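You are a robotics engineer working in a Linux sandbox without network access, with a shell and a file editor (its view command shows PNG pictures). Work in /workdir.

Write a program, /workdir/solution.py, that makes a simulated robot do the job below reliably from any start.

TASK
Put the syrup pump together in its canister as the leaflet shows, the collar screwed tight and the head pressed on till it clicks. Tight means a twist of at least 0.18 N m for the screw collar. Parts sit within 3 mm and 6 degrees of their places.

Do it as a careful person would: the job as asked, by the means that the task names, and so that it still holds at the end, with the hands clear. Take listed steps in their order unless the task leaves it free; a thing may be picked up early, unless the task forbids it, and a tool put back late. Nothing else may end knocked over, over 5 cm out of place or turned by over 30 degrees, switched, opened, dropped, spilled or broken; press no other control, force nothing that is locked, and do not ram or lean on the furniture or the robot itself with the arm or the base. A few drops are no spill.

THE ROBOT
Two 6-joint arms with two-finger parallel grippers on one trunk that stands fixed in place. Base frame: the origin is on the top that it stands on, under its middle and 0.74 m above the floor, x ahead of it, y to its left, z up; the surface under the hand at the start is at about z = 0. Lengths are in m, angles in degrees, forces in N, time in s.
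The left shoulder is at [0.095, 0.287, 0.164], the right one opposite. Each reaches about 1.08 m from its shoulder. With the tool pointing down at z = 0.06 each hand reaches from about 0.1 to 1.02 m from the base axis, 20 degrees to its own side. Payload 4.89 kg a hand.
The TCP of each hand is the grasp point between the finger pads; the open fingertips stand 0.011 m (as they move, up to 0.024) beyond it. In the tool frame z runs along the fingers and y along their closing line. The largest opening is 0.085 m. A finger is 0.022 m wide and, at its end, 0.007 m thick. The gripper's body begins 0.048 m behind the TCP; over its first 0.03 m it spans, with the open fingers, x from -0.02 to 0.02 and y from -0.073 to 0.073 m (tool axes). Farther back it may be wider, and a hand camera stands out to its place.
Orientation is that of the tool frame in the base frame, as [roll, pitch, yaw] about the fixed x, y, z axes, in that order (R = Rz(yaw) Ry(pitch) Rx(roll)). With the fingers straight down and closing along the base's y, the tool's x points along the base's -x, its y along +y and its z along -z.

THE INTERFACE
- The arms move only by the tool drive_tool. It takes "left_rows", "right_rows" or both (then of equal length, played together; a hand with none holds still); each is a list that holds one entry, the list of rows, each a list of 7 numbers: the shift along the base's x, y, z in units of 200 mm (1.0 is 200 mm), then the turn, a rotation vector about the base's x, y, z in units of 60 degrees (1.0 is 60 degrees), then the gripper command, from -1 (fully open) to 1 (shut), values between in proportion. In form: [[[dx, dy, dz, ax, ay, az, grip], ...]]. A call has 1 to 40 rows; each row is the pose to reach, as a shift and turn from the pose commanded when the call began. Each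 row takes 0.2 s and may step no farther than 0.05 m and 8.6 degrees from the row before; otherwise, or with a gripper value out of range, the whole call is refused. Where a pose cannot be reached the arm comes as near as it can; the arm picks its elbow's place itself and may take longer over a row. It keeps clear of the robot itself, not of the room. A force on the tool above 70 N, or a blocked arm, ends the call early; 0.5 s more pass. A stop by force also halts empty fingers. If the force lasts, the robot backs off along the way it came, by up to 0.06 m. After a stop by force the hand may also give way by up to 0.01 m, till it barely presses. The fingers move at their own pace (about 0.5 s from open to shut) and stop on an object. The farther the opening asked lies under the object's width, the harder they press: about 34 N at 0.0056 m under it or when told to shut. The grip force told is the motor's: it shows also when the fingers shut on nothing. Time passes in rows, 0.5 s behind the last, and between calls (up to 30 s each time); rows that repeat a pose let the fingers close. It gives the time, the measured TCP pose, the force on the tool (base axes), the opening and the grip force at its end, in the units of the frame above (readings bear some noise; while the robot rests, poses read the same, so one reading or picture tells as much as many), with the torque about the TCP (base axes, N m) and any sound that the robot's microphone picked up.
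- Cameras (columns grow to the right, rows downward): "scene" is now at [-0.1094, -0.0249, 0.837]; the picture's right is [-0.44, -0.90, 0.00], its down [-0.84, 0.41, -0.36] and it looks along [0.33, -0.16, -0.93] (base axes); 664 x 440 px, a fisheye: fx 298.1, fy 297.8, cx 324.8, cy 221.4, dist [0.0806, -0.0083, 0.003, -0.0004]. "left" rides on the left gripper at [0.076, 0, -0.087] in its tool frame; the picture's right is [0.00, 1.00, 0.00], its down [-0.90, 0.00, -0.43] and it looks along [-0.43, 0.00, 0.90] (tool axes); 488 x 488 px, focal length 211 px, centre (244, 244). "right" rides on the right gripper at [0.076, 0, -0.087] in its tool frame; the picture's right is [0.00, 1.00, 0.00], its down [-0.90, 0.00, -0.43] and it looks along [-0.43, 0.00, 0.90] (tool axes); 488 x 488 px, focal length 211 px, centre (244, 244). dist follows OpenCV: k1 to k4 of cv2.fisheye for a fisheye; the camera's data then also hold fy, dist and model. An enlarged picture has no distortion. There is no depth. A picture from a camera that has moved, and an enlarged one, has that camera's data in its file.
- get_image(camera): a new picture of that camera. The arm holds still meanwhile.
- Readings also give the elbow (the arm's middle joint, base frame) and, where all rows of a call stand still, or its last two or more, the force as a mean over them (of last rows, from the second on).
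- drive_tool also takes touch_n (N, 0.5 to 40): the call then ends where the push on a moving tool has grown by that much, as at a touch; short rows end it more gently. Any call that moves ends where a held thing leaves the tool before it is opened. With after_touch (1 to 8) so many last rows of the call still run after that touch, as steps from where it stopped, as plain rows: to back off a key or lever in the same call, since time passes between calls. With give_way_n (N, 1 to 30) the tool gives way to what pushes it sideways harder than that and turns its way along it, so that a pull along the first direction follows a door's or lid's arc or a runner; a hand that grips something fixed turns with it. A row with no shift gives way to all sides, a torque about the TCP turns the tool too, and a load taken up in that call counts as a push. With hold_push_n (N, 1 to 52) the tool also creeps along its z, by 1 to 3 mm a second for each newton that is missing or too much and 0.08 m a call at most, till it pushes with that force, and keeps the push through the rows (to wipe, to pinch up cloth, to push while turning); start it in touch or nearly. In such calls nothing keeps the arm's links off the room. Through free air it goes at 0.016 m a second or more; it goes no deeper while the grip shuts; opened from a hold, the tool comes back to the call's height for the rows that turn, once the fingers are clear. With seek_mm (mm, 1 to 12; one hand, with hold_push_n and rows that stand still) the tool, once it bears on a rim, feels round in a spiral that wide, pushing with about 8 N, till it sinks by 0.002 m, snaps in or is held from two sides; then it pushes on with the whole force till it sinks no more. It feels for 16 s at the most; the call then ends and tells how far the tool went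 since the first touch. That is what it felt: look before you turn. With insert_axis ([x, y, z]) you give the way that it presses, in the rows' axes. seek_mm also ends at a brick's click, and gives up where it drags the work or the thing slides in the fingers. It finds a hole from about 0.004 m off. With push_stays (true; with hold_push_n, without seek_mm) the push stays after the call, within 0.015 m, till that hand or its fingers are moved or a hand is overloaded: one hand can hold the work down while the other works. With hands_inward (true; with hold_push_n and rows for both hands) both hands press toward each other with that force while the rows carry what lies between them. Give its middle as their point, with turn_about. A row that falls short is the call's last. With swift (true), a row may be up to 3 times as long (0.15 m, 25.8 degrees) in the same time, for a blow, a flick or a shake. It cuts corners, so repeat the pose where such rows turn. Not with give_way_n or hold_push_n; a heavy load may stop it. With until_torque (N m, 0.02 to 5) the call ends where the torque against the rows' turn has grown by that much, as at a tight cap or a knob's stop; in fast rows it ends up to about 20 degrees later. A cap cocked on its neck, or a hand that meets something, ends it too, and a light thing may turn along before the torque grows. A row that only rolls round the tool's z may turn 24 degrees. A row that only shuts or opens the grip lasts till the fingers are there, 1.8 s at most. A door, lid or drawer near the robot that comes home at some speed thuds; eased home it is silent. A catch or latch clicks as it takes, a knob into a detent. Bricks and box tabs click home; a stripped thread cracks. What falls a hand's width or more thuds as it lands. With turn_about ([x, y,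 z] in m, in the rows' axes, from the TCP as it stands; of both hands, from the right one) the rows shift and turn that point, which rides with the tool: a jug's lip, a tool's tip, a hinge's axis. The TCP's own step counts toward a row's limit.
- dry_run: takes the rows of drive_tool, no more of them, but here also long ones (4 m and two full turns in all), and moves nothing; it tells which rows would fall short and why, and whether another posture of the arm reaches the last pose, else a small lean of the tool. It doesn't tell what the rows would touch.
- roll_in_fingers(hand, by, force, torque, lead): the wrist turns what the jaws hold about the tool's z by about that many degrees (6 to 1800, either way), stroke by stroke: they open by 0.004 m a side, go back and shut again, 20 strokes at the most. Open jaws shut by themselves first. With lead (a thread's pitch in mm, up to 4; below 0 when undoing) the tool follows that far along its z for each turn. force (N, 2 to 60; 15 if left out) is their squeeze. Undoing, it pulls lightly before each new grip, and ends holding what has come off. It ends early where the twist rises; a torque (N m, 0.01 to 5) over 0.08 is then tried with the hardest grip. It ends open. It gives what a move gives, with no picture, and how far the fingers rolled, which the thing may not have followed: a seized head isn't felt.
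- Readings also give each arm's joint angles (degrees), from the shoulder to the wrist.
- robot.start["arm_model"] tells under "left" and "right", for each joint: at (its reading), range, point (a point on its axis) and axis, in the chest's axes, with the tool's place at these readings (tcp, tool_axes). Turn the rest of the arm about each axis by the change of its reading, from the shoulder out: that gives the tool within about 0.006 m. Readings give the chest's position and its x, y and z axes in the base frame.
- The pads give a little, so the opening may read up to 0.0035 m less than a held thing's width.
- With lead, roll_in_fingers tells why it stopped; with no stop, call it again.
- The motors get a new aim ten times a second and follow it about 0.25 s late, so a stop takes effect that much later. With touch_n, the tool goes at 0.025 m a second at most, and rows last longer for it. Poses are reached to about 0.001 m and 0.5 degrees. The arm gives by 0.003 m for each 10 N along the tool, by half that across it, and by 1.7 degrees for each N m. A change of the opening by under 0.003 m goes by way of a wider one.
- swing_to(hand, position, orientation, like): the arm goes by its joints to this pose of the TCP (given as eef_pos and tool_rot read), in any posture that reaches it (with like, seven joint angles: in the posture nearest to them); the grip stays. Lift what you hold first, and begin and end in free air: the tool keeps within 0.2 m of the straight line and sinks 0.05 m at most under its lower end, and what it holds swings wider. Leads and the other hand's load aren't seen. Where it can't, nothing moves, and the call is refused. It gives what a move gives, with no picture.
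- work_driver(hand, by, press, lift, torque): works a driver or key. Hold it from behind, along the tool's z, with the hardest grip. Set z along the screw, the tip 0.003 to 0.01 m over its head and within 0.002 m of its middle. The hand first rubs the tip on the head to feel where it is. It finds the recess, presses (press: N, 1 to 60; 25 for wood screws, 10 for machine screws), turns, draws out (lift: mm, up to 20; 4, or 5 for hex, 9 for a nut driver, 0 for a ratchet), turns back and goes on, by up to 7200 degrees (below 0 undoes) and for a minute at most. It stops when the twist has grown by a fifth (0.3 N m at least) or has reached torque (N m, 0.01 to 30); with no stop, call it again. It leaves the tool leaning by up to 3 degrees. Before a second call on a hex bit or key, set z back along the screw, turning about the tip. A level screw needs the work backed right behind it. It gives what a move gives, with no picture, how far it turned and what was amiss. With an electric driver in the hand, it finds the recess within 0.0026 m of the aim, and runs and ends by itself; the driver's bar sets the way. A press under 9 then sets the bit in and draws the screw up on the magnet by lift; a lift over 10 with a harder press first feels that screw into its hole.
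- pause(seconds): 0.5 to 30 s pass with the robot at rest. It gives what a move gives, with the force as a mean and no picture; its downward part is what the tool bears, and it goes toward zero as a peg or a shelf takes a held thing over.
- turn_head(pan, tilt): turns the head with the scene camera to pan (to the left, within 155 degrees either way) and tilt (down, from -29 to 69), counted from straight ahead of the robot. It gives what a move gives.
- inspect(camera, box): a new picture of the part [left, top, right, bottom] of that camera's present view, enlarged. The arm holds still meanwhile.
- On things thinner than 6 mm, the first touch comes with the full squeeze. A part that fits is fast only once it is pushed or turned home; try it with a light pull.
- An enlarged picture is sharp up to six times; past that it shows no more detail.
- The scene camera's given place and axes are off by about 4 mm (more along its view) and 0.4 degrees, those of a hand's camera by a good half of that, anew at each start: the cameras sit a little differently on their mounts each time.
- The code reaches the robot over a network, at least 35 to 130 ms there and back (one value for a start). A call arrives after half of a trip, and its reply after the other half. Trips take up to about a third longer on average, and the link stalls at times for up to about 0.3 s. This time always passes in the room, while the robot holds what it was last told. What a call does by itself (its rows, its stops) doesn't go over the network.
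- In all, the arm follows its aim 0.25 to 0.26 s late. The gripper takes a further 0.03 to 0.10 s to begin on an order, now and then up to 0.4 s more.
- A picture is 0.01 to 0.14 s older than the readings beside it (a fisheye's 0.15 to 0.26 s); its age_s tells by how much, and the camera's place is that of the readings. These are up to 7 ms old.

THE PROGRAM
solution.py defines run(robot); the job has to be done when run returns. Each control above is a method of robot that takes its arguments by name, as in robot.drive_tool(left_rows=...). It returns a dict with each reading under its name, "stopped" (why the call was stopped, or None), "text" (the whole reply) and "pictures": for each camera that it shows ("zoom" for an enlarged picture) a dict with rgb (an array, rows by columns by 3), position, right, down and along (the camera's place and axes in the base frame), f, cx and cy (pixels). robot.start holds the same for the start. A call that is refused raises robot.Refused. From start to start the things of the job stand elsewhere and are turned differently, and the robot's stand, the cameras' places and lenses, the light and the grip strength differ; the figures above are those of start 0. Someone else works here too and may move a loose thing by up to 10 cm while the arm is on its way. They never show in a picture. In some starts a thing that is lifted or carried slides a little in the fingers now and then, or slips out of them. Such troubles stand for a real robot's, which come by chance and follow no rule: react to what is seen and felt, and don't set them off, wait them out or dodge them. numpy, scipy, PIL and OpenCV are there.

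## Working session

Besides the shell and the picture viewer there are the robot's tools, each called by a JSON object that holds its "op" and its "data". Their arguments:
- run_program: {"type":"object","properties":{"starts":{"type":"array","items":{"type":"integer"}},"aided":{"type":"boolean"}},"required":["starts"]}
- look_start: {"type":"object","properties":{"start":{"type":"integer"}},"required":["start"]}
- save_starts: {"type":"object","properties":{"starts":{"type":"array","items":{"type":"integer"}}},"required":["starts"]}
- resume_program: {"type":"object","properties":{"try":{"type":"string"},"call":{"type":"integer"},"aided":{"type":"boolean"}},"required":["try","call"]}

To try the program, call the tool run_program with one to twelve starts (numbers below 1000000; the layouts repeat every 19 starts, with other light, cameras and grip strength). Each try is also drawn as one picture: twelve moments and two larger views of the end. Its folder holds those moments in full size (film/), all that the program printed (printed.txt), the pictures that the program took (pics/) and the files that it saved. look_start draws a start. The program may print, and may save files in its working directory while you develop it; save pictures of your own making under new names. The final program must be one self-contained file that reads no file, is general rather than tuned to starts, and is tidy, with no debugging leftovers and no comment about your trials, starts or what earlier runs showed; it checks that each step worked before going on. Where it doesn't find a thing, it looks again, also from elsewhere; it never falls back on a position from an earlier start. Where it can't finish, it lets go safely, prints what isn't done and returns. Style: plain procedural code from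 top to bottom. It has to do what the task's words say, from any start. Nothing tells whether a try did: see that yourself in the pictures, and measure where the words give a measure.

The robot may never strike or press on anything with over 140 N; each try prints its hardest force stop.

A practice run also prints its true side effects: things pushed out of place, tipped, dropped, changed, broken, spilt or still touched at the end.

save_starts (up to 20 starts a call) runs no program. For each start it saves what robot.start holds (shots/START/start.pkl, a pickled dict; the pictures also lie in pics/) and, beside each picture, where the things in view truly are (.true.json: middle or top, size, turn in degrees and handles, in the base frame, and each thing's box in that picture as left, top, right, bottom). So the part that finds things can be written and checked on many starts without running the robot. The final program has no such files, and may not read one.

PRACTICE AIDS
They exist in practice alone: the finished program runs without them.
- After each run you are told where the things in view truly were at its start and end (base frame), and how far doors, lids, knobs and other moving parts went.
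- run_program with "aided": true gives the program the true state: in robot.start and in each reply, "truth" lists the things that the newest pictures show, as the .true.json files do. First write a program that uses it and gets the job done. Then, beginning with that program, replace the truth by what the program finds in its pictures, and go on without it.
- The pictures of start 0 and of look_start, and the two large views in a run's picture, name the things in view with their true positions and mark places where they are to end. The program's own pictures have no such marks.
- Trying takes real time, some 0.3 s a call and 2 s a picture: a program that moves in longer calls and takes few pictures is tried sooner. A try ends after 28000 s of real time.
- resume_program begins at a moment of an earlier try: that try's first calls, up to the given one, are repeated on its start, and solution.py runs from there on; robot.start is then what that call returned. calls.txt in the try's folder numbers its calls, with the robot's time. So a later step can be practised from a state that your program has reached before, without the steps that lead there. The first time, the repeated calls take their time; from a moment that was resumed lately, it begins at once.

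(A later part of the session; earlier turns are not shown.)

```bash
cd /workdir; cat src/d_arm.py src/e_move.py
```

```text
# ---------------------------------------------------------------- the robot's body

SHOULDER = np.array([0.06, 0.42, 0.164])
UPPER_ARM, FOREARM, WRIST_ASIDE, WRIST_AHEAD, TOOL_LENGTH = 0.425, 0.392, 0.134, 0.1, 0.2421
JOINT_LOW = np.array([-100, -80, 10, -60, 16, -171])
JOINT_HIGH = np.array([100, 100, 161, 265, 164, 171])
MAST = np.array([[-0.02, 0, 0, -0.14, 0, 0.95, 0.06, 0.09, 0], [0, 0, 0, 0, 0, 0.12, 0.058, 0.058, 0],
                 [0.06, 0.42, 0, 0.06, 0.42, 0.05, 0.078, 0.064, 0], [0.06, -0.42, 0, 0.06, -0.42, 0.05, 0.078, 0.064, 0]])


def mirrored(hand, poses):
    """The right arm is the left one's mirror image."""
    flip = np.diag([1, SIDE[hand], 1, 1])
    return flip @ poses @ flip


def arm_chain(hand, joints):
    """Tool poses, and the links as rows of spheres (x, y, z, radius), for rows of six joint angles."""
    joints = np.atleast_2d(joints)
    swing = turn(UP, -joints[:, 0])
    inward = -swing[:, :, 1]
    shoulder = np.tile(SHOULDER, (len(joints), 1))
    elbow = shoulder + UPPER_ARM * (swing @ turn([0, 1, 0], joints[:, 1]))[:, :, 2]
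    wrist = elbow + FOREARM * (swing @ turn([0, 1, 0], joints[:, 1] + joints[:, 2]))[:, :, 2]
    pitch = swing @ turn([0, 1, 0], joints[:, 1] + joints[:, 2] - joints[:, 3])
    corner = wrist + WRIST_ASIDE * inward
    centre = corner + WRIST_AHEAD * pitch[:, :, 0]
    rotation = pitch @ turn([1, 0, 0], joints[:, 4] - 90) @ turn(UP, joints[:, 5]) @ POINT_DOWN
    links = [(shoulder - 0.11 * UP, shoulder + 0.02 * UP, 0.068, 4),
             (shoulder + 0.05 * inward, shoulder + 0.16 * inward, 0.066, 4),
             (shoulder + 0.138 * inward, elbow + 0.138 * inward, 0.054, 12),
             (elbow + 0.16 * inward, elbow, 0.064, 5),
             (elbow + 0.007 * inward, wrist + 0.007 * inward, 0.042, 12),
             (wrist - 0.015 * inward, corner, 0.044, 5),
             (corner - 0.015 * pitch[:, :, 0], centre + 0.01 * pitch[:, :, 0], 0.044, 5),
             (centre - 0.02 * rotation[:, :, 2], centre + 0.08 * rotation[:, :, 2], 0.044, 4)]
    spheres = [np.insert(np.linspace(a, b, count, axis=1) * [1, SIDE[hand], 1], 3, radius, axis=2)
               for a, b, radius, count in links]
    return mirrored(hand, pose(rotation, centre + TOOL_LENGTH * rotation[:, :, 2])), spheres


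def joints_for(hand, poses):
    """Joint angles that reach tool poses with the elbow up; NaN where there are none."""
    poses = mirrored(hand, np.reshape(poses, (-1, 4, 4)))
    centre = poses[:, :3, 3] - TOOL_LENGTH * poses[:, :3, 2] - SHOULDER
    aside = WRIST_ASIDE / np.hypot(centre[:, 0], centre[:, 1])
    heading = np.degrees(np.arctan2(centre[:, 1], centre[:, 0]) + np.arcsin(np.minimum(aside, 1)))
    back = turn(UP, -heading)
    centre, rotation = (back @ centre[..., None])[..., 0], back @ poses[:, :3, :3] @ POINT_DOWN
    pitch = np.arctan2(rotation[:, 0, 2], rotation[:, 2, 2])
    lean = -np.arcsin(np.clip(rotation[:, 1, 2], -1, 1))
    roll = np.arctan2(rotation[:, 1, 0], rotation[:, 1, 1])
    out, high = centre[:, 0] - WRIST_AHEAD * np.cos(pitch), centre[:, 2] + WRIST_AHEAD * np.sin(pitch)
    bend = np.arccos(np.clip((out ** 2 + high ** 2 - UPPER_ARM ** 2 - FOREARM ** 2) / (2 * UPPER_ARM * FOREARM), -1, 1))
    lift = np.arctan2(out, high) - np.arctan2(FOREARM * np.sin(bend), UPPER_ARM + FOREARM * np.cos(bend))
    joints = np.column_stack([-heading, np.degrees([lift, bend, lift + bend - pitch, lean + np.pi / 2, roll]).T])
    joints[(aside > 0.93) | (joints < JOINT_LOW).any(1) | (joints > JOINT_HIGH).any(1)] = np.nan
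    return joints


def fingertip(opening):
    """How far the fingertips stand beyond the TCP; they swing forward as they shut."""
    return np.sqrt(0.0575 ** 2 - (opening / 2 - 0.0057) ** 2) - 0.033


def finger_links(opening):
    """Each link of the fingers as (end, end, half width, half thickness) in the tool frame."""
    y, z = opening / 2, fingertip(opening)
    knuckle = (0.056 + 0.08 * opening, -0.063 - 0.28 * opening)
    links = [((y + 0.0037, z - 0.0037), (y + 0.0037, z - 0.036), 0.011, 0.0037),
             ((y + 0.0085, z - 0.0115), (y + 0.0085, z - 0.04), 0.009, 0.0052),
             ((y + 0.0075, z - 0.0445), (y + 0.0255, z - 0.051), 0.014, 0.0065),
             ((y + 0.0255, z - 0.051), knuckle, 0.014, 0.0065),
             (knuckle, (0.03, -0.0835), 0.014, 0.007),
             ((y + 0.0075, z - 0.0445), (0.0132, -0.0775), 0.0195, 0.0065)]
    return [(np.array([0, side * a[0], a[1]]), np.array([0, side * b[0], b[1]]), wide, thick)
            for side in (-1, 1) for a, b, wide, thick in links]


@lru_cache(maxsize=None)
def hand_spheres(opening):
    spheres = [[0, 0, -0.13, 0.042], [0.083, 0, -0.1, 0.026], [0.055, 0, -0.112, 0.018]]
    for side in (-1, 1):
        spheres += [[0, side * 0.008, -0.098, 0.04], [0, side * 0.012, -0.07, 0.022],
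                    [-0.042, side * 0.015, -0.088, 0.02], [-0.042, side * 0.015, -0.108, 0.02]]
    for a, b, wide, thick in finger_links(opening):
        for x in np.linspace(0.7 * thick - wide, wide - 0.7 * thick, int(1.2 * wide / thick) + 1):
            spheres += [[x, *point[1:], thick] for point in np.linspace(a, b, int(np.linalg.norm(b - a) / 0.008) + 2)]
    return np.array(spheres)


def hand_boxes(opening):
    boxes = [box([-0.01, 0, -0.115], [0.048, 0.04, 0.038]), box([0, 0, -0.07], [0.02, 0.035, 0.02]),
             box([0.085, 0, -0.107], [0.018, 0.018, 0.011], turn([0, 1, 0], -25))]
    for a, b, wide, thick in finger_links(opening):
        axes = np.column_stack([[1, 0, 0], np.cross(unit(b - a), [1, 0, 0]), unit(b - a)])
        boxes.append(box((a + b) / 2, [wide, thick, np.linalg.norm(b - a) / 2 + thick], axes))
    return np.vstack(boxes)


def carried_spheres(poses, spheres):
    centres = spheres[:, :3] @ np.swapaxes(poses[:, :3, :3], 1, 2) + poses[:, None, :3, 3]
    return np.concatenate([centres, np.broadcast_to(spheres[:, 3:], centres.shape[:2] + (1,))], axis=2)


def sphere_gap(a, b):
    return (cdist(a[:, :3], b[:, :3]) - a[:, 3:] - b[:, 3]).min()


# ---------------------------------------------------------------- moving

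FULL_OPENING = 0.085
JOINT_WEIGHT = np.array([1.5, 1.5, 1.2, 0.8, 0.8, 0.5])


def call(cell, control, **arguments):
    reply = getattr(cell.robot, control)(**arguments)
    cell.readings.update(reply)
    return reply


def tool_pose(cell, hand):
    rotation = Rotation.from_euler("xyz", cell.readings[hand + "_tool_rot"], degrees=True).as_matrix()
    return pose(rotation, cell.readings[hand + "_eef_pos"])


def joints_now(cell, hand):
    return np.delete(cell.readings[hand + "_joint angles"], 2)


def opening_now(cell, hand):
    return round(cell.readings[hand + "_width"], 3)


def hand_and_load(cell, hand):
    spheres = hand_spheres(opening_now(cell, hand))
    return np.vstack([spheres, load_spheres(*cell.held[hand])]) if hand in cell.held else spheres


def body_spheres(hand, joints, at_hand):
    poses, links = arm_chain(hand, joints)
    return np.concatenate(links + [carried_spheres(poses, at_hand)], axis=1)[0]


def room_gap(cell, spheres, but=()):
    """The least gap to the table, the things on it and whatever lies behind the leaflet, for each row of spheres."""
    rods, boxes = solids(cell.places, but)
    points = spheres[..., :3].reshape(-1, 3)
    gaps = np.min([rod_distance(points, rods), box_distance(points, boxes), points[:, 2], cell.far - points[:, 0]], axis=0)
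    return (gaps.reshape(spheres.shape[:2]) - spheres[..., 3]).min(1)


def arm_gap(cell, hand, joints, at_hand, other=None):
    """The least gap of the arm's links to the room, and of the arm and its hand to the rest of the robot."""
    if np.isnan(joints).any():
        return -1.0
    poses, links = arm_chain(hand, joints)
    ends = carried_spheres(poses, at_hand)
    gap = room_gap(cell, np.concatenate(links[2:], axis=1)).min()
    for k, end in enumerate(ends):
        trunk, forearm = np.vstack([link[k] for link in links[:3]]), links[4][k]
        wrist = np.vstack([link[k] for link in links[5:]])
        gap = min(gap, sphere_gap(np.vstack([wrist, end]), trunk), sphere_gap(end, forearm))
        if other is not None:
            gap = min(gap, sphere_gap(np.vstack([trunk, links[3][k], forearm, wrist, end]), other))
    return gap


def other_arm(cell, hand):
    return body_spheres(OTHER[hand], joints_now(cell, OTHER[hand]), hand_and_load(cell, OTHER[hand]))


def free_gap(cell, hand, joints, at_hand, other):
    gap = arm_gap(cell, hand, joints, at_hand, other)
    return gap if gap < 0 else min(gap, room_gap(cell, carried_spheres(arm_chain(hand, joints)[0], at_hand)).min())


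def find_route(cell, hand, goal):
    """Joint waypoints to the goal through free air: the shortest way in a small, lazily checked road map."""
    at_hand, other = hand_and_load(cell, hand), other_arm(cell, hand)
    ends = np.clip([joints_now(cell, hand), goal], JOINT_LOW + 0.01, JOINT_HIGH - 0.01)
    random = np.random.default_rng(0)
    raised = [joints_for(hand, shifted(arm_chain(hand, ends)[0], lift * UP)) for lift in (0.05, 0.12, 0.22)]
    between = ends[0] + random.uniform(0, 1, (70, 1)) * (ends[1] - ends[0])
    between += random.normal([0, -10, -15, -25, 0, 0], [20, 15, 20, 25, 20, 30], between.shape)
    nodes = np.vstack([ends, *raised, np.clip(between, JOINT_LOW, JOINT_HIGH)])
    gaps = np.array([free_gap(cell, hand, node, at_hand, other) for node in nodes])
    keep = (gaps > 0.02) | (np.arange(len(nodes)) < 2)
    nodes, gaps = nodes[keep], gaps[keep]
    cost, checked = cdist(nodes * JOINT_WEIGHT, nodes * JOINT_WEIGHT) + 15, set()
    for _ in range(250):
        lengths, before = dijkstra(cost, indices=1, return_predecessors=True)
        if np.isinf(lengths[0]):
            break
        route = [0]
        while route[-1] != 1:
            route.append(before[route[-1]])
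        for a, b in sorted(set(zip(route, route[1:])) - checked):
            steps = np.linspace(nodes[a], nodes[b], int(np.linalg.norm((nodes[b] - nodes[a]) * JOINT_WEIGHT) / 3) + 2)
            same_posture = np.abs(joints_for(hand, arm_chain(hand, steps)[0]) - steps)[1:].max() < 1
            if not same_posture or free_gap(cell, hand, steps, at_hand, other) < min(0.022, gaps[a], gaps[b]) - 0.002:
                cost[a, b] = cost[b, a] = np.inf
                break
            checked.add((a, b))
        else:
            return nodes[route]
    raise RuntimeError(f"no free way for the {hand} arm")


def drive(cell, hand, poses, **options):
    """One call of drive_tool through these poses; the grip stays as last asked."""
    start, poses = tool_pose(cell, hand), np.reshape(poses, (-1, 4, 4))
    rows = np.column_stack([(poses[:, :3, 3] - start[:3, 3]) / 0.2, rotation_between(start, poses) / 60,
                            np.full(len(poses), 1 - 2 * cell.asked[hand] / FULL_OPENING)])
    return call(cell, "drive_tool", **{hand + "_rows": [rows.tolist()]}, **options)


def set_opening(cell, hand, opening):
    cell.asked[hand] = float(np.clip(opening, 0, FULL_OPENING))
    drive(cell, hand, tool_pose(cell, hand))
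    return cell.readings[hand + "_width"]


def eased(count):
    """Shares of a way in about this many steps, with a gentle start and end."""
    steps = np.concatenate([[0.3, 0.7], np.ones(max(int(np.ceil(count)) - 2, 0)), [0.7, 0.3]])
    return np.cumsum(steps) / steps.sum()


def straight_poses(start, goal, shares):
    turns = Rotation.from_rotvec(np.outer(shares, rotation_between(start, goal)), degrees=True).as_matrix()
    return pose(turns @ start[:3, :3], start[:3, 3] + np.outer(shares, goal[:3, 3] - start[:3, 3]))


def glide(cell, hand, goal, step=0.02, **options):
    start = tool_pose(cell, hand)
    count = max(np.linalg.norm(goal[:3, 3] - start[:3, 3]) / step, np.linalg.norm(rotation_between(start, goal)) / 5)
    return drive(cell, hand, straight_poses(start, goal, eased(min(count, 38))), **options)


def settle(cell, hand, goal, point=(0, 0, 0), within=0.0004):
    """Nudge the tool until this point of its frame is where the goal puts it."""
    for _ in range(6):
        now = tool_pose(cell, hand)
        error = apply(goal, point) - apply(now, point)
        if np.linalg.norm(error * [1, 1, 0.5]) < within:
            break
        drive(cell, hand, shifted(now, 0.8 * error))


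def travel(cell, hand, goal):
    """Go to a tool pose by a planned way."""
    joints = joints_for(hand, goal)[0]
    if np.isnan(joints).any():
        raise RuntimeError(f"a pose is out of the {hand} arm's reach")
    route = find_route(cell, hand, joints)
    fine = np.vstack([np.linspace(a, b, 60) for a, b in zip(route, route[1:])])
    poses = arm_chain(hand, fine)[0]
    rows = np.max([np.linalg.norm(np.diff(poses[:, :3, 3], axis=0), axis=1) / 0.035,
                   np.linalg.norm(rotation_between(poses[:-1], poses[1:]), axis=1) / 6,
                   np.abs(np.diff(fine, axis=0)).max(1) / 8], axis=0)
    rows = np.concatenate([[0], np.cumsum(rows)])
    at = eased(rows[-1]) * rows[-1]
    poses = arm_chain(hand, np.column_stack([np.interp(at, rows, column) for column in fine.T]))[0]
    for part in np.array_split(poses, -(-len(poses) // 24)):
        stopped = drive(cell, hand, part)["stopped"]
        if stopped:
            raise RuntimeError(f"the {hand} arm was stopped on its way: {stopped}")
```

```bash
cd /workdir; cat src/f_see.py src/g_fit.py
```

```text
# ---------------------------------------------------------------- pictures

def camera_pose(picture):
    axes = Rotation.from_matrix(np.column_stack([picture["right"], picture["down"], picture["along"]]))
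    return pose(axes.as_matrix(), picture["position"])


def make_view(cell, camera, picture, depth):
    """A picture with its corrected camera pose and what of the robot may stand in it."""
    rods, boxes = [], []
    for hand in SIDE:
        rods += [[*link[0, 0, :3], *link[0, -1], link[0, 0, 3], 0] for link in arm_chain(hand, joints_now(cell, hand))[1]]
        own = hand_boxes(opening_now(cell, hand))
        boxes.append(placed_boxes(tool_pose(cell, hand), np.delete(own, 2, axis=0) if hand == camera else own))
    rods = np.array(rods)
    caps = unit(rods[:, 3:6] - rods[:, :3]) * rods[:, 6:7] * 0.8
    rods[:, :6] += np.hstack([-caps, caps])
    given = camera_pose(picture)
    return {"camera": camera, "given": given, "eye": given @ cell.mount_error[camera], "f": picture["f"],
            "centre": np.array([picture["cx"], picture["cy"]]) - 0.5, "rgb": picture["rgb"].astype(np.float32),
            "robot": (rods, np.vstack(boxes)), "pixels per mm": picture["f"] / depth / 1000}


def eye_pose(cell, hand, tool):
    return tool @ cell.mount[hand] @ cell.mount_error[hand]


def look(cell, hand, point, size):
    """An enlarged picture of that hand's camera, about this wide at the point."""
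    lens = cell.robot.start["pictures"][hand]
    local = apply(np.linalg.inv(eye_pose(cell, hand, tool_pose(cell, hand))), point)
    depth, full = max(local[2], 0.02), min(lens["rgb"].shape[:2])
    side = int(np.clip(lens["f"] * size * np.linalg.norm(local) / depth ** 2, full / 6 + 1, full))
    corner = np.clip([lens["cx"], lens["cy"]] + lens["f"] * local[:2] / depth - side / 2, 0, full - side).astype(int)
    reply = call(cell, "inspect", camera=hand, box=[*corner.tolist(), *(corner + side).tolist()])
    return make_view(cell, hand, reply["pictures"]["zoom"], depth)


def joined(tiles, axis):
    """Tiles put side by side, their exposures matched at the seams."""
    gains = [1.0]
    for a, b in zip(tiles, tiles[1:]):
        gains.append(gains[-1] * np.median((a.take(-1, axis) + 1.0) / (b.take(0, axis) + 1.0)))
    return np.concatenate([tile * np.float32(gain / np.mean(gains)) for tile, gain in zip(tiles, gains)], axis)


def look_wide(cell, hand):
    """All that a hand's camera sees past its fingers, joined from six enlarged pictures."""
    side = cell.robot.start["pictures"][hand]["rgb"].shape[1] // 3
    tiles = [[call(cell, "inspect", camera=hand, box=[x, y, x + side, y + side])["pictures"]["zoom"]
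              for y in (0, side)] for x in (0, side, 2 * side)]
    rgb = joined([joined([tile["rgb"] for tile in column], 0) for column in tiles], 1)
    return make_view(cell, hand, {**tiles[0][0], "rgb": rgb}, tiles[0][0]["position"][2])


def project(view, points):
    local = (np.asarray(points) - view["eye"][:3, 3]) @ view["eye"][:3, :3]
    return view["centre"] + view["f"] * local[..., :2] / np.maximum(local[..., 2:], 1e-6)


def sample(image, pixels):
    flat = np.clip(pixels, -9999, 9999).reshape(len(pixels), -1, 2).astype(np.float32)
    out = cv2.remap(image, flat, None, cv2.INTER_LINEAR, borderMode=cv2.BORDER_REPLICATE)
    return out.reshape(pixels.shape[:-1] + image.shape[2:])


def shows(view, points, others, grow=0.001):
    """Which points lie in the picture with neither the robot nor the other solids before them."""
    pixels, eye = project(view, points), view["eye"][:3, 3]
    shown = ((pixels > 3) & (pixels < np.array(view["rgb"].shape[1::-1]) - 4)).all(-1)
    for (rods, boxes), margin in ((view["robot"], grow), (others, -0.001)):
        shown[shown] = ~(rods_hide(points[shown], eye, rods, margin) | boxes_hide(points[shown], eye, boxes, margin))
    return shown


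def pixel_size(view, point):
    return max((point - view["eye"][:3, 3]) @ view["eye"][:3, 2], 0.02) / view["f"]


def vantages(cell, hand, point, distances, leans):
    """Reachable tool poses whose camera looks at the point along the tool's z, nearest first, with their joints."""
    grid = np.meshgrid(distances, leans, np.arange(0, 360, 20), np.arange(0, 360, 30), indexing="ij")
    distance, lean, bearing, roll = [values.ravel() for values in grid]
    rotation = turn(UP, bearing) @ turn([0, 1, 0], lean) @ turn(UP, roll) @ POINT_DOWN
    poses = pose(rotation, point - distance[:, None] * rotation[:, :, 2] - rotation @ cell.mount[hand][:3, 3])
    joints = joints_for(hand, poses)
    cost = np.linalg.norm((joints - joints_now(cell, hand)) * JOINT_WEIGHT, axis=1)
    cost += 1500 * np.abs(distance - distances[0]) + 3 * np.abs(lean - leans[0])
    order = np.argsort(cost)[:np.isfinite(cost).sum()]
    return poses[order], joints[order]


def go_to_see(cell, hand, points, distances, leans, but=(), suits=None, other=None):
    """Bring a hand's camera to where it has a free sight of the points."""
    points = np.atleast_2d(points)
    rods, boxes = solids(cell.places, but)
    at_hand = hand_and_load(cell, hand)
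    other = other_arm(cell, hand) if other is None else np.vstack([other, other_arm(cell, hand)])
    for least in (1.0, 0.7, 0.3):
        for goal, joints in zip(*vantages(cell, hand, points.mean(0), distances, leans)):
            eye = eye_pose(cell, hand, goal)[:3, 3]
            if suits and not suits(goal):
                continue
            seen = 1 - np.mean(rods_hide(points, eye, rods) | boxes_hide(points, eye, boxes))
            if seen >= least and free_gap(cell, hand, joints, at_hand, other) > 0.025:
                travel(cell, hand, goal)
                return
    raise RuntimeError(f"the {hand} hand finds no place to look from")


# ---------------------------------------------------------------- fitting a thing's outline to pictures

def outline(name, place, eye, spacing):
    """Points and tangents of the edges that a thing shows to the eye."""
    if name == "ball":
        middle = middle_of(name, place)
        return rod_outline(np.array([[*middle, *(middle + 1e-5 * unit(eye - middle)), BALL_RADIUS, 0, 0]]), eye, spacing)
    if name not in BOXES:
        return rod_outline(placed_rods(place, RODS[name]), eye, spacing)
    middle, x, y, z, half = placed_boxes(place, BOXES[name])[0]
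    corners = [middle + i * half[0] * x + j * half[1] * y + half[2] * z for i, j in ((1, 1), (-1, 1), (-1, -1), (1, -1))]
    sides = [np.linspace(a, b, int(np.linalg.norm(b - a) / spacing / 2)) for a, b in zip(corners, np.roll(corners, 1, 0))]
    edges = [(side, np.tile(unit(side[-1] - side[0]), (len(side), 1))) for side in sides]
    if len(RODS[name]):
        edges.append(rod_outline(placed_rods(place, RODS[name]), eye, spacing))
    return np.vstack([edge[0] for edge in edges]), np.vstack([edge[1] for edge in edges])


def edge_image(view, blur):
    """Brightness and hue, weighted so that a change of material counts for more than a shadow."""
    key = ("edges", round(blur, 1))
    if key not in view:
        r, g, b = np.moveaxis(cv2.GaussianBlur(view["rgb"], (0, 0), key[1]), 2, 0)
        bright = (r + g + b) / 3
        view[key] = np.dstack([13 * np.sqrt(bright + 10), 200 * (r - g) / (bright + 40), 200 * (g - b) / (bright + 40)])
    return view[key]


def find_edges(view, points, normals, reach):
    """How far along each normal the picture's edge lies, and how strong it is."""
    offsets = np.linspace(-1.5 * reach, 1.5 * reach, 31)
    image = edge_image(view, max(0.7, 0.08 * reach / pixel_size(view, points.mean(0))))
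    colours = sample(image, project(view, points[:, None] + offsets[:, None] * normals[:, None]))
    slope = np.linalg.norm(colours[:, 4:] - colours[:, :-4], axis=-1)
    offsets = offsets[2:-2]
    peaks = (slope[:, 1:-1] >= slope[:, :-2]) & (slope[:, 1:-1] > slope[:, 2:])
    worth = peaks * slope[:, 1:-1] ** 0.7 * np.exp(-0.5 * (offsets[1:-1] / reach) ** 2)
    rows, best = np.arange(len(points)), worth.argmax(1) + 1
    before, top, after = slope[rows, best - 1], slope[rows, best], slope[rows, best + 1]
    between = np.clip(0.5 * (before - after) / (before - 2 * top + after - 1e-9), -0.5, 0.5)
    return offsets[best] + between * (offsets[1] - offsets[0]), top * peaks.any(1)


def edge_matches(name, place, view, others, reach):
    """Rows of (point, normal, offset, trust, tolerance) for the thing's outline in one view."""
    eye = view["eye"][:3, 3]
    pixel = pixel_size(view, place[:3, 3] if name in BOXES else middle_of(name, place))
    points, tangents = outline(name, place, eye, np.clip(5 * pixel, 0.0008, 0.003))
    shown = shows(view, points, others, 0.001 + 0.3 * reach)
    if shown.sum() < 5:
        return np.zeros((0, 9))
    points, reach = points[shown], max(reach, 4 * pixel)
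    normals = unit(np.cross(tangents[shown], points - eye))
    offsets, strength = find_edges(view, points, normals, reach)
    return np.column_stack([points, normals, offsets, np.clip(strength / 12, 0, 1) ** 2, np.full(len(points), reach / 4)])


def solve_robustly(slopes, matches, stiffness, pull):
    """The step that best explains the edge offsets, wrong edges weighed down, held back by springs."""
    offsets, trust, tolerance = matches[:, 6:].T
    weights = trust / tolerance ** 2 / (1 + (offsets / tolerance / 3) ** 2)
    for _ in range(7):
        normal = slopes.T @ (slopes * weights[:, None]) / 10 + np.diag(stiffness)
        step = np.linalg.solve(normal, slopes.T @ (weights * offsets) / 10 + stiffness * pull)
        weights = trust / tolerance ** 2 / (1 + ((offsets - slopes @ step) / tolerance) ** 2) ** 2
    return step


def moved(place, step, about):
    rotation = Rotation.from_rotvec(step[..., 3:]).as_matrix()
    return pose(rotation, about - rotation @ about + step[..., :3]) @ place


def agreement(matches):
    """The share of an outline that lies on edges of the pictures."""
    offsets, trust, tolerance = matches[:, 6:].T
    return (np.sqrt(trust) * np.exp(-0.5 * (offsets / tolerance) ** 2)).sum() / (len(matches) + 10)


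def fit(name, guess, views, others, reaches, freedom):
    """Move a thing from the guess until its outline meets the pictures' edges; gives its place and the agreement.

    freedom is how far it may well be off: m along the base's axes, then degrees about them."""
    place, stiffness = guess, 1 / np.concatenate([freedom[:3], np.radians(freedom[3:])]) ** 2
    pivot = np.zeros(3) if name in BOXES else middle_of(name, np.eye(4))
    for reach in reaches:
        matches = np.vstack([edge_matches(name, place, view, others, reach) for view in views])
        about = apply(place, pivot)
        slopes = np.hstack([matches[:, 3:6], np.cross(matches[:, :3] - about, matches[:, 3:6])])
        pull = np.concatenate([apply(guess, pivot) - about, np.radians(rotation_between(place, guess))])
        place = moved(place, solve_robustly(slopes, matches, stiffness, pull), about)
    return place, agreement(np.vstack([edge_matches(name, place, view, others, 0.0012) for view in views]))


def fit_mount(canister, views):
    """Fit how a camera sits on its mount together with the place of the canister that all the views show."""
    error, stiffness = np.zeros(6), 1 / np.array([0.004] * 3 + [0.006] * 3 + [0.02, 0.02, 0.002]) ** 2
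    for reach in (0.012, 0.008, 0.005, 0.003, 0.002, 0.001, 0.001, 0.001):
        slopes, matches = [], []
        for view in views:
            eye = view["given"] @ moved(np.eye(4), error, np.zeros(3))
            found = edge_matches("canister", canister, {**view, "eye": eye}, solids({}), reach)
            normals, levers = found[:, 3:6], np.cross(found[:, :3] - eye[:3, 3], found[:, 3:6])
            slopes.append(np.hstack([-normals @ eye[:3, :3], -levers @ eye[:3, :3], normals]))
            matches.append(found)
        step = solve_robustly(np.vstack(slopes), np.vstack(matches), stiffness, -np.array([*error, 0, 0, canister[2, 3]]))
        error, canister = error + step[:6], shifted(canister, step[6:])
    return moved(np.eye(4), error, np.zeros(3)), canister, [agreement(found) for found in matches]
```

```bash
cd /workdir; cat src/h_find.py; cat src/dev_tools.py; cat tools/lib.py; cat /tmp/collect.py; cat /tmp/all.sh
```

```text
# ---------------------------------------------------------------- finding things in pictures

MATERIAL = {"leaflet": "white", "canister": "white", "tube board": "green", "pin board": "green", "head": "orange",
            "plunger": "blue", "ring": "yellow", "barrel": "white", "collar": "black", "spring": "wire", "ball": "mirror"}
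RESTING_TILTS = {"barrel": (85, 180), "spring": (0, 90), "plunger": (0, 95), "collar": (0, 90, 180), "ring": (0, 90),
                 "head": (0, 75, 180, -75)}


def ramp(values, none, full):
    return np.clip((values - none) / (full - none), 0, 1)


def square(reach):
    return np.ones((2 * max(round(reach), 1) + 1,) * 2, np.uint8)


def likeness(view, material):
    """How much each pixel looks like the material, from 0 to 1."""
    if material not in view:
        logs = np.log(cv2.GaussianBlur(view["rgb"], (0, 0), 0.8) + 12)
        r, g, b = np.moveaxis(logs, 2, 0)
        red, yellow, bright = r - g, g - b, g - np.median(g[::4, ::4])
        green = ramp(yellow - 1.3 * red, 0.07, 0.13) * ramp(red, 0.04, 0) * ramp(b - r, 0.35, 0.25)
        grey = ramp(abs(r - b), 0.3, 0.17) * (1 - green)
        mm = view["pixels per mm"]
        contrast = cv2.morphologyEx(logs, cv2.MORPH_GRADIENT, square(1.3 * mm)).max(-1)
        shine = grey * ramp(g - cv2.blur(g, square(15 * mm).shape), -0.05, 0.15)
        wire = ramp(contrast, 0.15, 0.45) * shine
        glitter = ramp(contrast, 0.1, 0.3) * (1 - 0.7 * green)
        distance = np.hypot(*(np.indices(square(11 * mm).shape) - len(square(11 * mm)) // 2)) / mm
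        disc, around = distance < 5.5, (distance > 7.5) & (distance < 11)
        patch = cv2.filter2D(glitter, -1, disc / disc.sum() - around / around.sum())
        view.update(green=green, white=grey * ramp(bright, 0, 0.25), black=grey * ramp(bright, -0.1, -0.6),
                    blue=ramp(b - r, 0.25, 0.45), orange=ramp(red - 0.4 * yellow, 0.13, 0.22),
                    yellow=ramp(yellow - 1.3 * red, 0.1, 0.25) * ramp(yellow, 0.22, 0.35),
                    wire=cv2.morphologyEx(wire, cv2.MORPH_CLOSE, square(3.5 * mm)),
                    mirror=np.maximum(patch, 0) * ramp(cv2.filter2D(shine, -1, disc / disc.sum()), 0.05, 0.25))
    return view[material]


@lru_cache(maxsize=None)
def probes(name):
    """Points spread over the part of a thing that shows its colour."""
    if name in BOXES:
        middle, x, y, z, half = BOXES[name][0]
        return np.array([middle + i * half[0] * x + j * half[1] * y + half[2] * z
                         for i in np.linspace(-0.95, 0.95, 6) for j in np.linspace(-0.95, 0.95, 6)])
    points = []
    for rod in lathe((11, 12, 78, 78, 0), (113, 124, 63, 35, 0)) if name == "canister" else RODS[name]:
        u, v = across(unit(rod[3:6] - rod[:3]))
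        count = int(np.linalg.norm(rod[3:6] - rod[:3]) / 0.003 + rod[6] / 0.002)
        for k, share in enumerate(np.linspace(0.05, 0.95, count)):
            radius = 0.82 * (rod[6] + share * (rod[7] - rod[6]))
            points.append(rod[:3] + share * (rod[3:6] - rod[:3]) + radius * (np.cos(2.4 * k) * u + np.sin(2.4 * k) * v))
    return np.array(points)


def size_of(name):
    return np.linalg.norm(probes(name) - probes(name).mean(0), axis=1).mean()


def colour_share(name, place, places, views, others):
    """For places near this one, how much of the thing would have its colour in the pictures."""
    total, count = np.zeros(len(places)), 0.2 * len(probes(name))
    for view in views:
        points = probes(name)[shows(view, apply(place, probes(name)), others)]
        if len(points):
            total += sample(likeness(view, MATERIAL[name]), project(view, apply(places, points))).sum(1)
            count += len(points)
    return total / count


def edge_maps(view, shrink):
    """For eight directions, how near each pixel of the shrunk picture is to an edge that runs that way."""
    key = ("directions", shrink)
    if key not in view:
        image = cv2.resize(edge_image(view, 0.8), None, fx=1 / shrink, fy=1 / shrink, interpolation=cv2.INTER_AREA)
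        down, right = np.gradient(image, axis=(0, 1))
        doubled = -((right + 1j * down) ** 2).sum(-1)
        strength, angle = ramp(np.sqrt(np.abs(doubled)), 1.5 * shrink ** 0.4, 6 * shrink ** 0.4), np.angle(doubled)
        maps = [(255 * strength * ramp(np.cos(angle - k * np.pi / 4), 0.6, 0.92)).astype(np.uint8) for k in range(8)]
        view[key] = np.dstack([cv2.GaussianBlur(cv2.dilate(one, np.ones((3, 3))), (0, 0), 1.3) for one in maps])
    return view[key]


def edge_share(name, place, places, views, others, slack):
    """For places near this one, how much of the thing's outline would lie within the slack of an edge."""
    total, count = np.zeros(len(places)), 10
    for view in views:
        points, tangents = outline(name, place, view["eye"][:3, 3], size_of(name) / 6)
        shown = shows(view, points, others)
        if shown.sum() > 3:
            points, tangents = points[shown], tangents[shown]
            shrink = 1.5 ** max(round(np.log(slack / pixel_size(view, points.mean(0)) / 3) / np.log(1.5)), 0)
            maps = edge_maps(view, shrink)
            right, down = (project(view, points + 0.001 * tangents) - project(view, points)).T
            pixels = (project(view, apply(places @ np.linalg.inv(place), points)) + 0.5) / shrink
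            columns, rows = np.moveaxis(np.clip(pixels, 0, [maps.shape[1] - 1, maps.shape[0] - 1]).astype(int), 2, 0)
            total += maps[rows, columns, np.round(np.arctan2(down, right) * 8 / np.pi).astype(int) % 8].sum(1) / 255
            count += len(points)
    return total / count


def best_of(name, place, places, views, others, slack):
    worth = edge_share(name, place, places, views, others, slack) * (0.2 + colour_share(name, place, places, views, others))
    return worth.max(), places[worth.argmax()]


def home_in(name, guess, views, others, freedom):
    """The place that suits the pictures best within the freedom round a guess, and how sure that is."""
    random, place = np.random.default_rng(0), guess
    slack = max(max(freedom[:3]) / 2, 0.002)
    for narrowing in (1, 0.6, 0.3):
        steps = random.normal(0, narrowing * np.array(freedom), (800, 6)) * np.linspace(0, 1, 800)[:, None] ** 0.2
        if name != "head" and name not in BOXES:
            steps[:, 3:] -= np.outer(steps[:, 3:] @ place[:3, 2], place[:3, 2])
        places = moved(place, steps * [1, 1, 1, *np.radians([1, 1, 1])], apply(place, probes(name).mean(0)))
        place = best_of(name, place, places, views, others, slack * narrowing ** 0.5)[1]
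    place, agreed = fit(name, place, views, others, np.geomspace(slack, 0.001, 5), freedom)
    return place, agreed * (0.2 + colour_share(name, place, place[None], views, others)[0])


def colour_at(name, grid, views, others):
    """How much each point of a grid has the thing's colour in the pictures that show it."""
    rods, boxes = others
    values = np.array([sample(likeness(view, MATERIAL[name]), project(view, grid)) for view in views])
    likely, shown = values.max(0) > 0.3, np.zeros(values.shape, bool)
    likely[likely] = box_distance(grid[likely], boxes) > (0.03 if name in BOXES else 0.003)
    others = (rods + [0, 0, 0, 0, 0, 0, 0.003, 0.003, -1], boxes)
    for k, view in enumerate(views):
        shown[k][likely] = np.concatenate([shows(view, part, others, 0.004) for part in np.array_split(grid[likely], 9)])
    return (values * shown).sum(0) / (shown.sum(0) + 0.7)


def floor_grid(xs, ys, others):
    """A grid of points that lie on the table or on a board."""
    grid = np.stack(np.meshgrid(xs, ys, BOARD_TOP / 2), -1)[:, :, 0]
    plates = others[1][others[1][:, 0, 2] < BOARD_TOP]
    grid[..., 2] = TABLE + BOARD_TOP * (box_distance(grid.reshape(-1, 3), plates) < 0.003).reshape(grid.shape[:2])
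    return grid


def colour_spots(name, views, others, low, high):
    """The spots between two corners of the table where the thing's colour gathers, the best first."""
    size = size_of(name)
    heights = {"canister": [0.118], "leaflet": [0.133], "plunger": [0.013, 0.042]}.get(name, [0.012, 0.027])
    step = np.clip(size / 5, 0.003, 0.01)
    grid = np.stack(np.meshgrid(np.arange(low[0], high[0], step), np.arange(low[1], high[1], step), heights), -1)
    worth = colour_at(name, grid, views, others) ** 2
    if name not in BOXES:
        worth = cv2.morphologyEx(worth, cv2.MORPH_TOPHAT, square(1.3 * RODS[name][:, 6].max() / step + 0.5))
    worth, spots = np.atleast_3d(cv2.GaussianBlur(worth, (0, 0), 0.4 * size / step)), []
    least = max(0.002, 0.2 * worth.max())
    while len(spots) < 6 and worth.max() > least:
        spots.append(grid[np.unravel_index(worth.argmax(), worth.shape)])
        worth[np.linalg.norm((grid - spots[-1])[..., :2], axis=-1) < 1.2 * size + 0.005] = 0
    return spots


def resting_guesses(name, spot, views, others):
    """For each way that the thing can rest, its best places round a spot, as (worth, place)."""
    slack = np.clip(size_of(name) / 12, 0.002, 0.008)
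    steps = np.arange(-0.7 * size_of(name) - 0.003, 0.7 * size_of(name) + 0.003, 1.3 * slack)
    middles = floor_grid(spot[0] + steps, spot[1] + steps, others).reshape(-1, 3)
    rims = np.zeros((1, 3)) if name in BOXES else load_rims(name)
    guesses = []
    for tilt in RESTING_TILTS.get(name, [0]):
        yaws = range(0, 360, 8) if tilt % 180 or name == "head" else range(-44, 45, 4) if name in BOXES else [0]
        rotations = turn(UP, np.array(yaws)) @ turn([1, 0, 0], tilt)
        places = np.array([pose(r, middles - [*(r @ probes(name).mean(0))[:2], (rims @ r[2]).min()]) for r in rotations])
        shares = colour_share(name, places[0, len(middles) // 2], places.reshape(-1, 4, 4), views, others)
        shares = shares.reshape(places.shape[:2])
        found = [best_of(name, row[share.argmax()], row[share >= 0.7 * shares.max()], views, others, slack)
                 for row, share in zip(places, shares) if share.max() >= 0.8 * shares.max()]
        found.sort(key=lambda one: -one[0])
        unlike = [one for one in found if np.linalg.norm(rotation_between(one[1], found[0][1])) > 45]
        guesses += found[:1] + unlike[:1]
    if "board" in name:
        return [(guesses[0][0], guesses[0][1] @ pose(turn(UP, angle))) for angle in range(0, 360, 90)]
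    return guesses


def freedom_of(name):
    return [0.004, 0.004, 0.004, 8, 8, 8] if name in RESTING_TILTS else [0.01, 0.01, 0.001, 0.01, 0.01, 3]


def search(name, views, others, low, high):
    """The best place for the thing between two corners of the table, and how sure that is."""
    spots = colour_spots(name, views, others, low, high)
    guesses = sorted((one for spot in spots for one in resting_guesses(name, spot, views, others)), key=lambda one: -one[0])
    found = [home_in(name, place, views, others, freedom_of(name)) for worth, place in guesses[:5] if worth > 0.6 * guesses[0][0]]
    LOG.extend((round(g[0], 2), 0, round(s, 2), int(angle_between(p[:3, 2], UP)), middle_of(name, p)) for g, (p, s) in zip(guesses, found))
    return max(found, key=lambda one: one[1], default=(None, 0.0))


def search_ball(views, others, low, high, tee):
    """The ball mirrors the room, so it shows as a small round patch of strong contrasts with hardly a rim."""
    step = 0.002 if high[0] - low[0] > 0.1 else 0.0005
    grid = floor_grid(np.arange(low[0], high[0], step), np.arange(low[1], high[1], step), others)
    grid[np.linalg.norm((grid - tee)[..., :2], axis=-1) < 0.01, 2] = tee[2]
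    worth = colour_at("ball", grid + 1.3 * BALL_RADIUS * UP, views, others)
    best = np.unravel_index(worth.argmax(), worth.shape)
    far = worth * (np.linalg.norm(grid - grid[best], axis=-1) > .02); LOG.append((0, 0, far.max(), 0, grid[np.unravel_index(far.argmax(), far.shape)]))
    return pose(position=grid[best]), worth[best]


import pickle, time as _time
np.set_printoptions(precision=1, suppress=True, linewidth=170)
DEV = {"views": [], "n": 0}
def dev_draw(view, items):
    im = np.clip(view["rgb"], 0, 255).astype(np.uint8).copy()
    for name, place in items:
        P, _ = outline(name, place, view["eye"][:3, 3], 3 * pixel_size(view, place[:3, 3]))
        P = P[shows(view, P, (MAST, NO_BOXES))]
        for u in project(view, P):
            im[int(u[1] + .5), int(u[0] + .5)] = (255, 0, 255) if name != "head" else (0, 255, 255)
    return im
def dev_sheet(ims, cols, fn, size=None):
    if size: ims = [cv2.resize(i, (size, size * i.shape[0] // i.shape[1]), interpolation=cv2.INTER_AREA) for i in ims]
    h = max(i.shape[0] for i in ims); w = max(i.shape[1] for i in ims)
    M = np.zeros((h * ((len(ims) + cols - 1) // cols), w * cols, 3), np.uint8)
    for i, im in enumerate(ims): M[i // cols * h:i // cols * h + im.shape[0], i % cols * w:i % cols * w + im.shape[1]] = im
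    cv2.imwrite(fn, M[..., ::-1])
def dev_pack(view):
    v = {k: x for k, x in view.items() if k in ("camera", "given", "eye", "f", "centre", "robot", "tag", "pixels per mm")}
    v["png"] = cv2.imencode(".png", np.clip(view["rgb"], 0, 255).astype(np.uint8))[1]
    return v
def dev_unpack(v):
    v = dict(v); v["rgb"] = cv2.imdecode(v.pop("png"), 1).astype(np.float32)
    v.setdefault("pixels per mm", v["f"] / 1000 / (v["eye"][2, 3] if v["tag"] == "wide" else .24)); return v
def dev_pose(p): return f"pos {p[:3, 3] * 1000} z {np.degrees(p[:3, 2])}"
def along(axis, p):
    u, v = across(unit(axis)); return pose(np.stack([u, v, unit(axis)], 1), p)
LOG = []
import sys,json,os,time,glob,pickle
def build(extra=(), pat='[a-z]_*.py'):
    return ''.join(open(f).read() for f in sorted(glob.glob('/workdir/src/'+pat))+['/workdir/src/dev_tools.py']+list(extra))
_s=build(); open('/tmp/_lib%d.py'%(os.getpid()%4),'w').write(_s); exec(compile(_s,'/tmp/_lib%d.py'%(os.getpid()%4),'exec'))
def load(fn): return [dev_unpack(v) for v in pickle.load(open(fn,'rb'))]
def truth_of(n):
    T={}
    for c in('scene','left','right'):
        t=json.load(open(f'/workdir/shots/{n%19}/pics/000_{c}.true.json')); t=t if isinstance(t,list) else t['things']
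        for e in t:
            k=e['name'].split()[-1]
            if k=='board': k='tube board' if e['centre'][2]>.03 else 'pin board'
            T[k]=e
    return T
def run_of(n): return f'/workdir/runs/{"013" if n<12 else "014"}_start{n}/views.pkl'
def load_layout(n):
    V=load(run_of(n))
    for v in V[:4]:
        im=v['rgb']; v['rgb']=joined([joined([im[y:y+488,x:x+488] for y in (0,488)],0) for x in (0,488,976)],1)
    return V
def load_cal(n):
    V=load_layout(n); M=pickle.load(open('/workdir/tools/mounts.pkl','rb'))[n]
    for v in V: v['eye']=v['given']@M[v['camera']]
    return V
def truth_full(n):
    T=truth_of(n); n%=19
    if n==1: T['ring']=dict(centre=[.323,-.512,.015],yaw=0,tilt=0)
    if n==10: T['collar']=dict(centre=[.213,-.423,.025],yaw=0,tilt=0)
    if n==16: T['head']=dict(centre=[.2,-.527,.023],yaw=-85,tilt=0)
    if 'ball' not in T and 'tube board' in T: T['ball']=dict(centre=apply(pose(turn(UP,T['tube board']['yaw']+90),[*T['tube board']['centre'][:2],0]),[-.04,-.06,.027]).tolist(),yaw=0,tilt=0)
    return T

def run(robot):
    cell = SimpleNamespace(robot=robot, readings=dict(robot.start), held={}, asked={h: FULL_OPENING for h in SIDE}, far=0.9, places={}, mount_error={h: np.eye(4) for h in SIDE})
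    cell.mount = {h: np.linalg.inv(tool_pose(cell, h)) @ camera_pose(robot.start["pictures"][h]) for h in SIDE}
    T = {}
    def keep(tag, v):
        v["tag"] = tag; DEV["views"].append(dev_pack(v))
        for t in cell.readings.get("truth", []): T[t["name"].split()[-1]] = t
        return v
    for t in robot.start["truth"]: T[t["name"].split()[-1]] = t
    park = lambda h: travel(cell, h, pose(POINT_DOWN, [0.42, 0.55 * SIDE[h], 0.42]))
    try:
        for h in SIDE: glide(cell, h, shifted(tool_pose(cell, h), (0.42 - tool_pose(cell, h)[2, 3]) * UP), 0.035)
        for h in SIDE: park(h)
        for h, spots in (("left", [(.5, .1), (.35, .32)]), ("right", [(.35, -.1), (.5, -.36)])):
            for xy in spots: travel(cell, h, pose(POINT_DOWN, [*xy, .42])); keep("wide", look_wide(cell, h))
            park(h)
        cell.places = {"canister": pose(turn(UP, T["canister"]["yaw"] - 90), [*T["canister"]["centre"][:2], 0]), "leaflet": pose(turn(UP, T["leaflet"]["yaw"] + 90), [*T["leaflet"]["centre"][:2], 0])}
        cell.far = T["leaflet"]["centre"][0] + .08
        C = cell.places["canister"]; pt = apply(C, 0.09 * UP)
        for h in SIDE:
            done = []
            for lean in (45, 45, 10, 45, 10, 45):
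                ok = lambda g: all(np.linalg.norm(rotation_between(g, d)) > 70 and angle_between(g[:3, 2], d[:3, 2]) > (35 if lean > 20 else 0) for d in done)
                try: go_to_see(cell, h, pt, [.32, .36], [lean, lean - 10], but=["canister"], suits=ok)
                except RuntimeError as e: print(e); continue
                done.append(tool_pose(cell, h)); keep("cal", look(cell, h, apply(C, .07 * UP), 0.2))
            if (C[1, 0] > 0) == (h == "left"):
                lp = apply(C, [.056, 0, .07])
                try: go_to_see(cell, h, lp, [.26, .3], [45, 35, 25], suits=lambda g: angle_between(-g[:2, 2], C[:2, 0]) < 25); keep("label", look(cell, h, apply(C, .07 * UP), .19))
                except RuntimeError as e: print("label", e)
            for n in list(RODS)[1:8]:
                if n not in T: print("no truth", n); continue
                p = np.array(T[n]["centre"])
                if (p[1] > 0) != (h == "left"): continue
                sz = max(T[n]["size"]) + .06
                try:
                    go_to_see(cell, h, p, [.25, .3], [10, 20, 30]); keep(n, look(cell, h, p, sz)); z = tool_pose(cell, h)[:3, 2]
                    go_to_see(cell, h, p, [.28, .33], [30, 20, 40, 10], suits=lambda g: angle_between(g[:3, 2], z) > 29); keep(n, look(cell, h, p, sz))
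                except RuntimeError as e: print(n, e)
            park(h)
        log = []; rng = np.random.default_rng(1)
        for k in range(40):
            d = unit(rng.normal(size=3)) * [0, .0003, .001, .003, .01, .03][k % 6]; n = [1, 4][k // 6 % 2]
            r = robot.drive_tool(right_rows=[[[*(d * (i + 1) / n / .2), 0, 0, 0, -1] for i in range(n)]]); log.append([*d, n, *r["right_eef_pos"], *r["right_tool_rot"]])
        np.save("moves.npy", log)
    finally: pickle.dump(DEV["views"], open("views.pkl", "wb"))
export OMP_NUM_THREADS=1 OPENBLAS_NUM_THREADS=1; (python3 $1 0 1 2 3 4 5 6 7 8 9 > /tmp/o1 2>&1 &  python3 $1 10 11 12 13 14 15 16 17 18 > /tmp/o2 2>&1; wait); cat /tmp/o1 /tmp/o2
```

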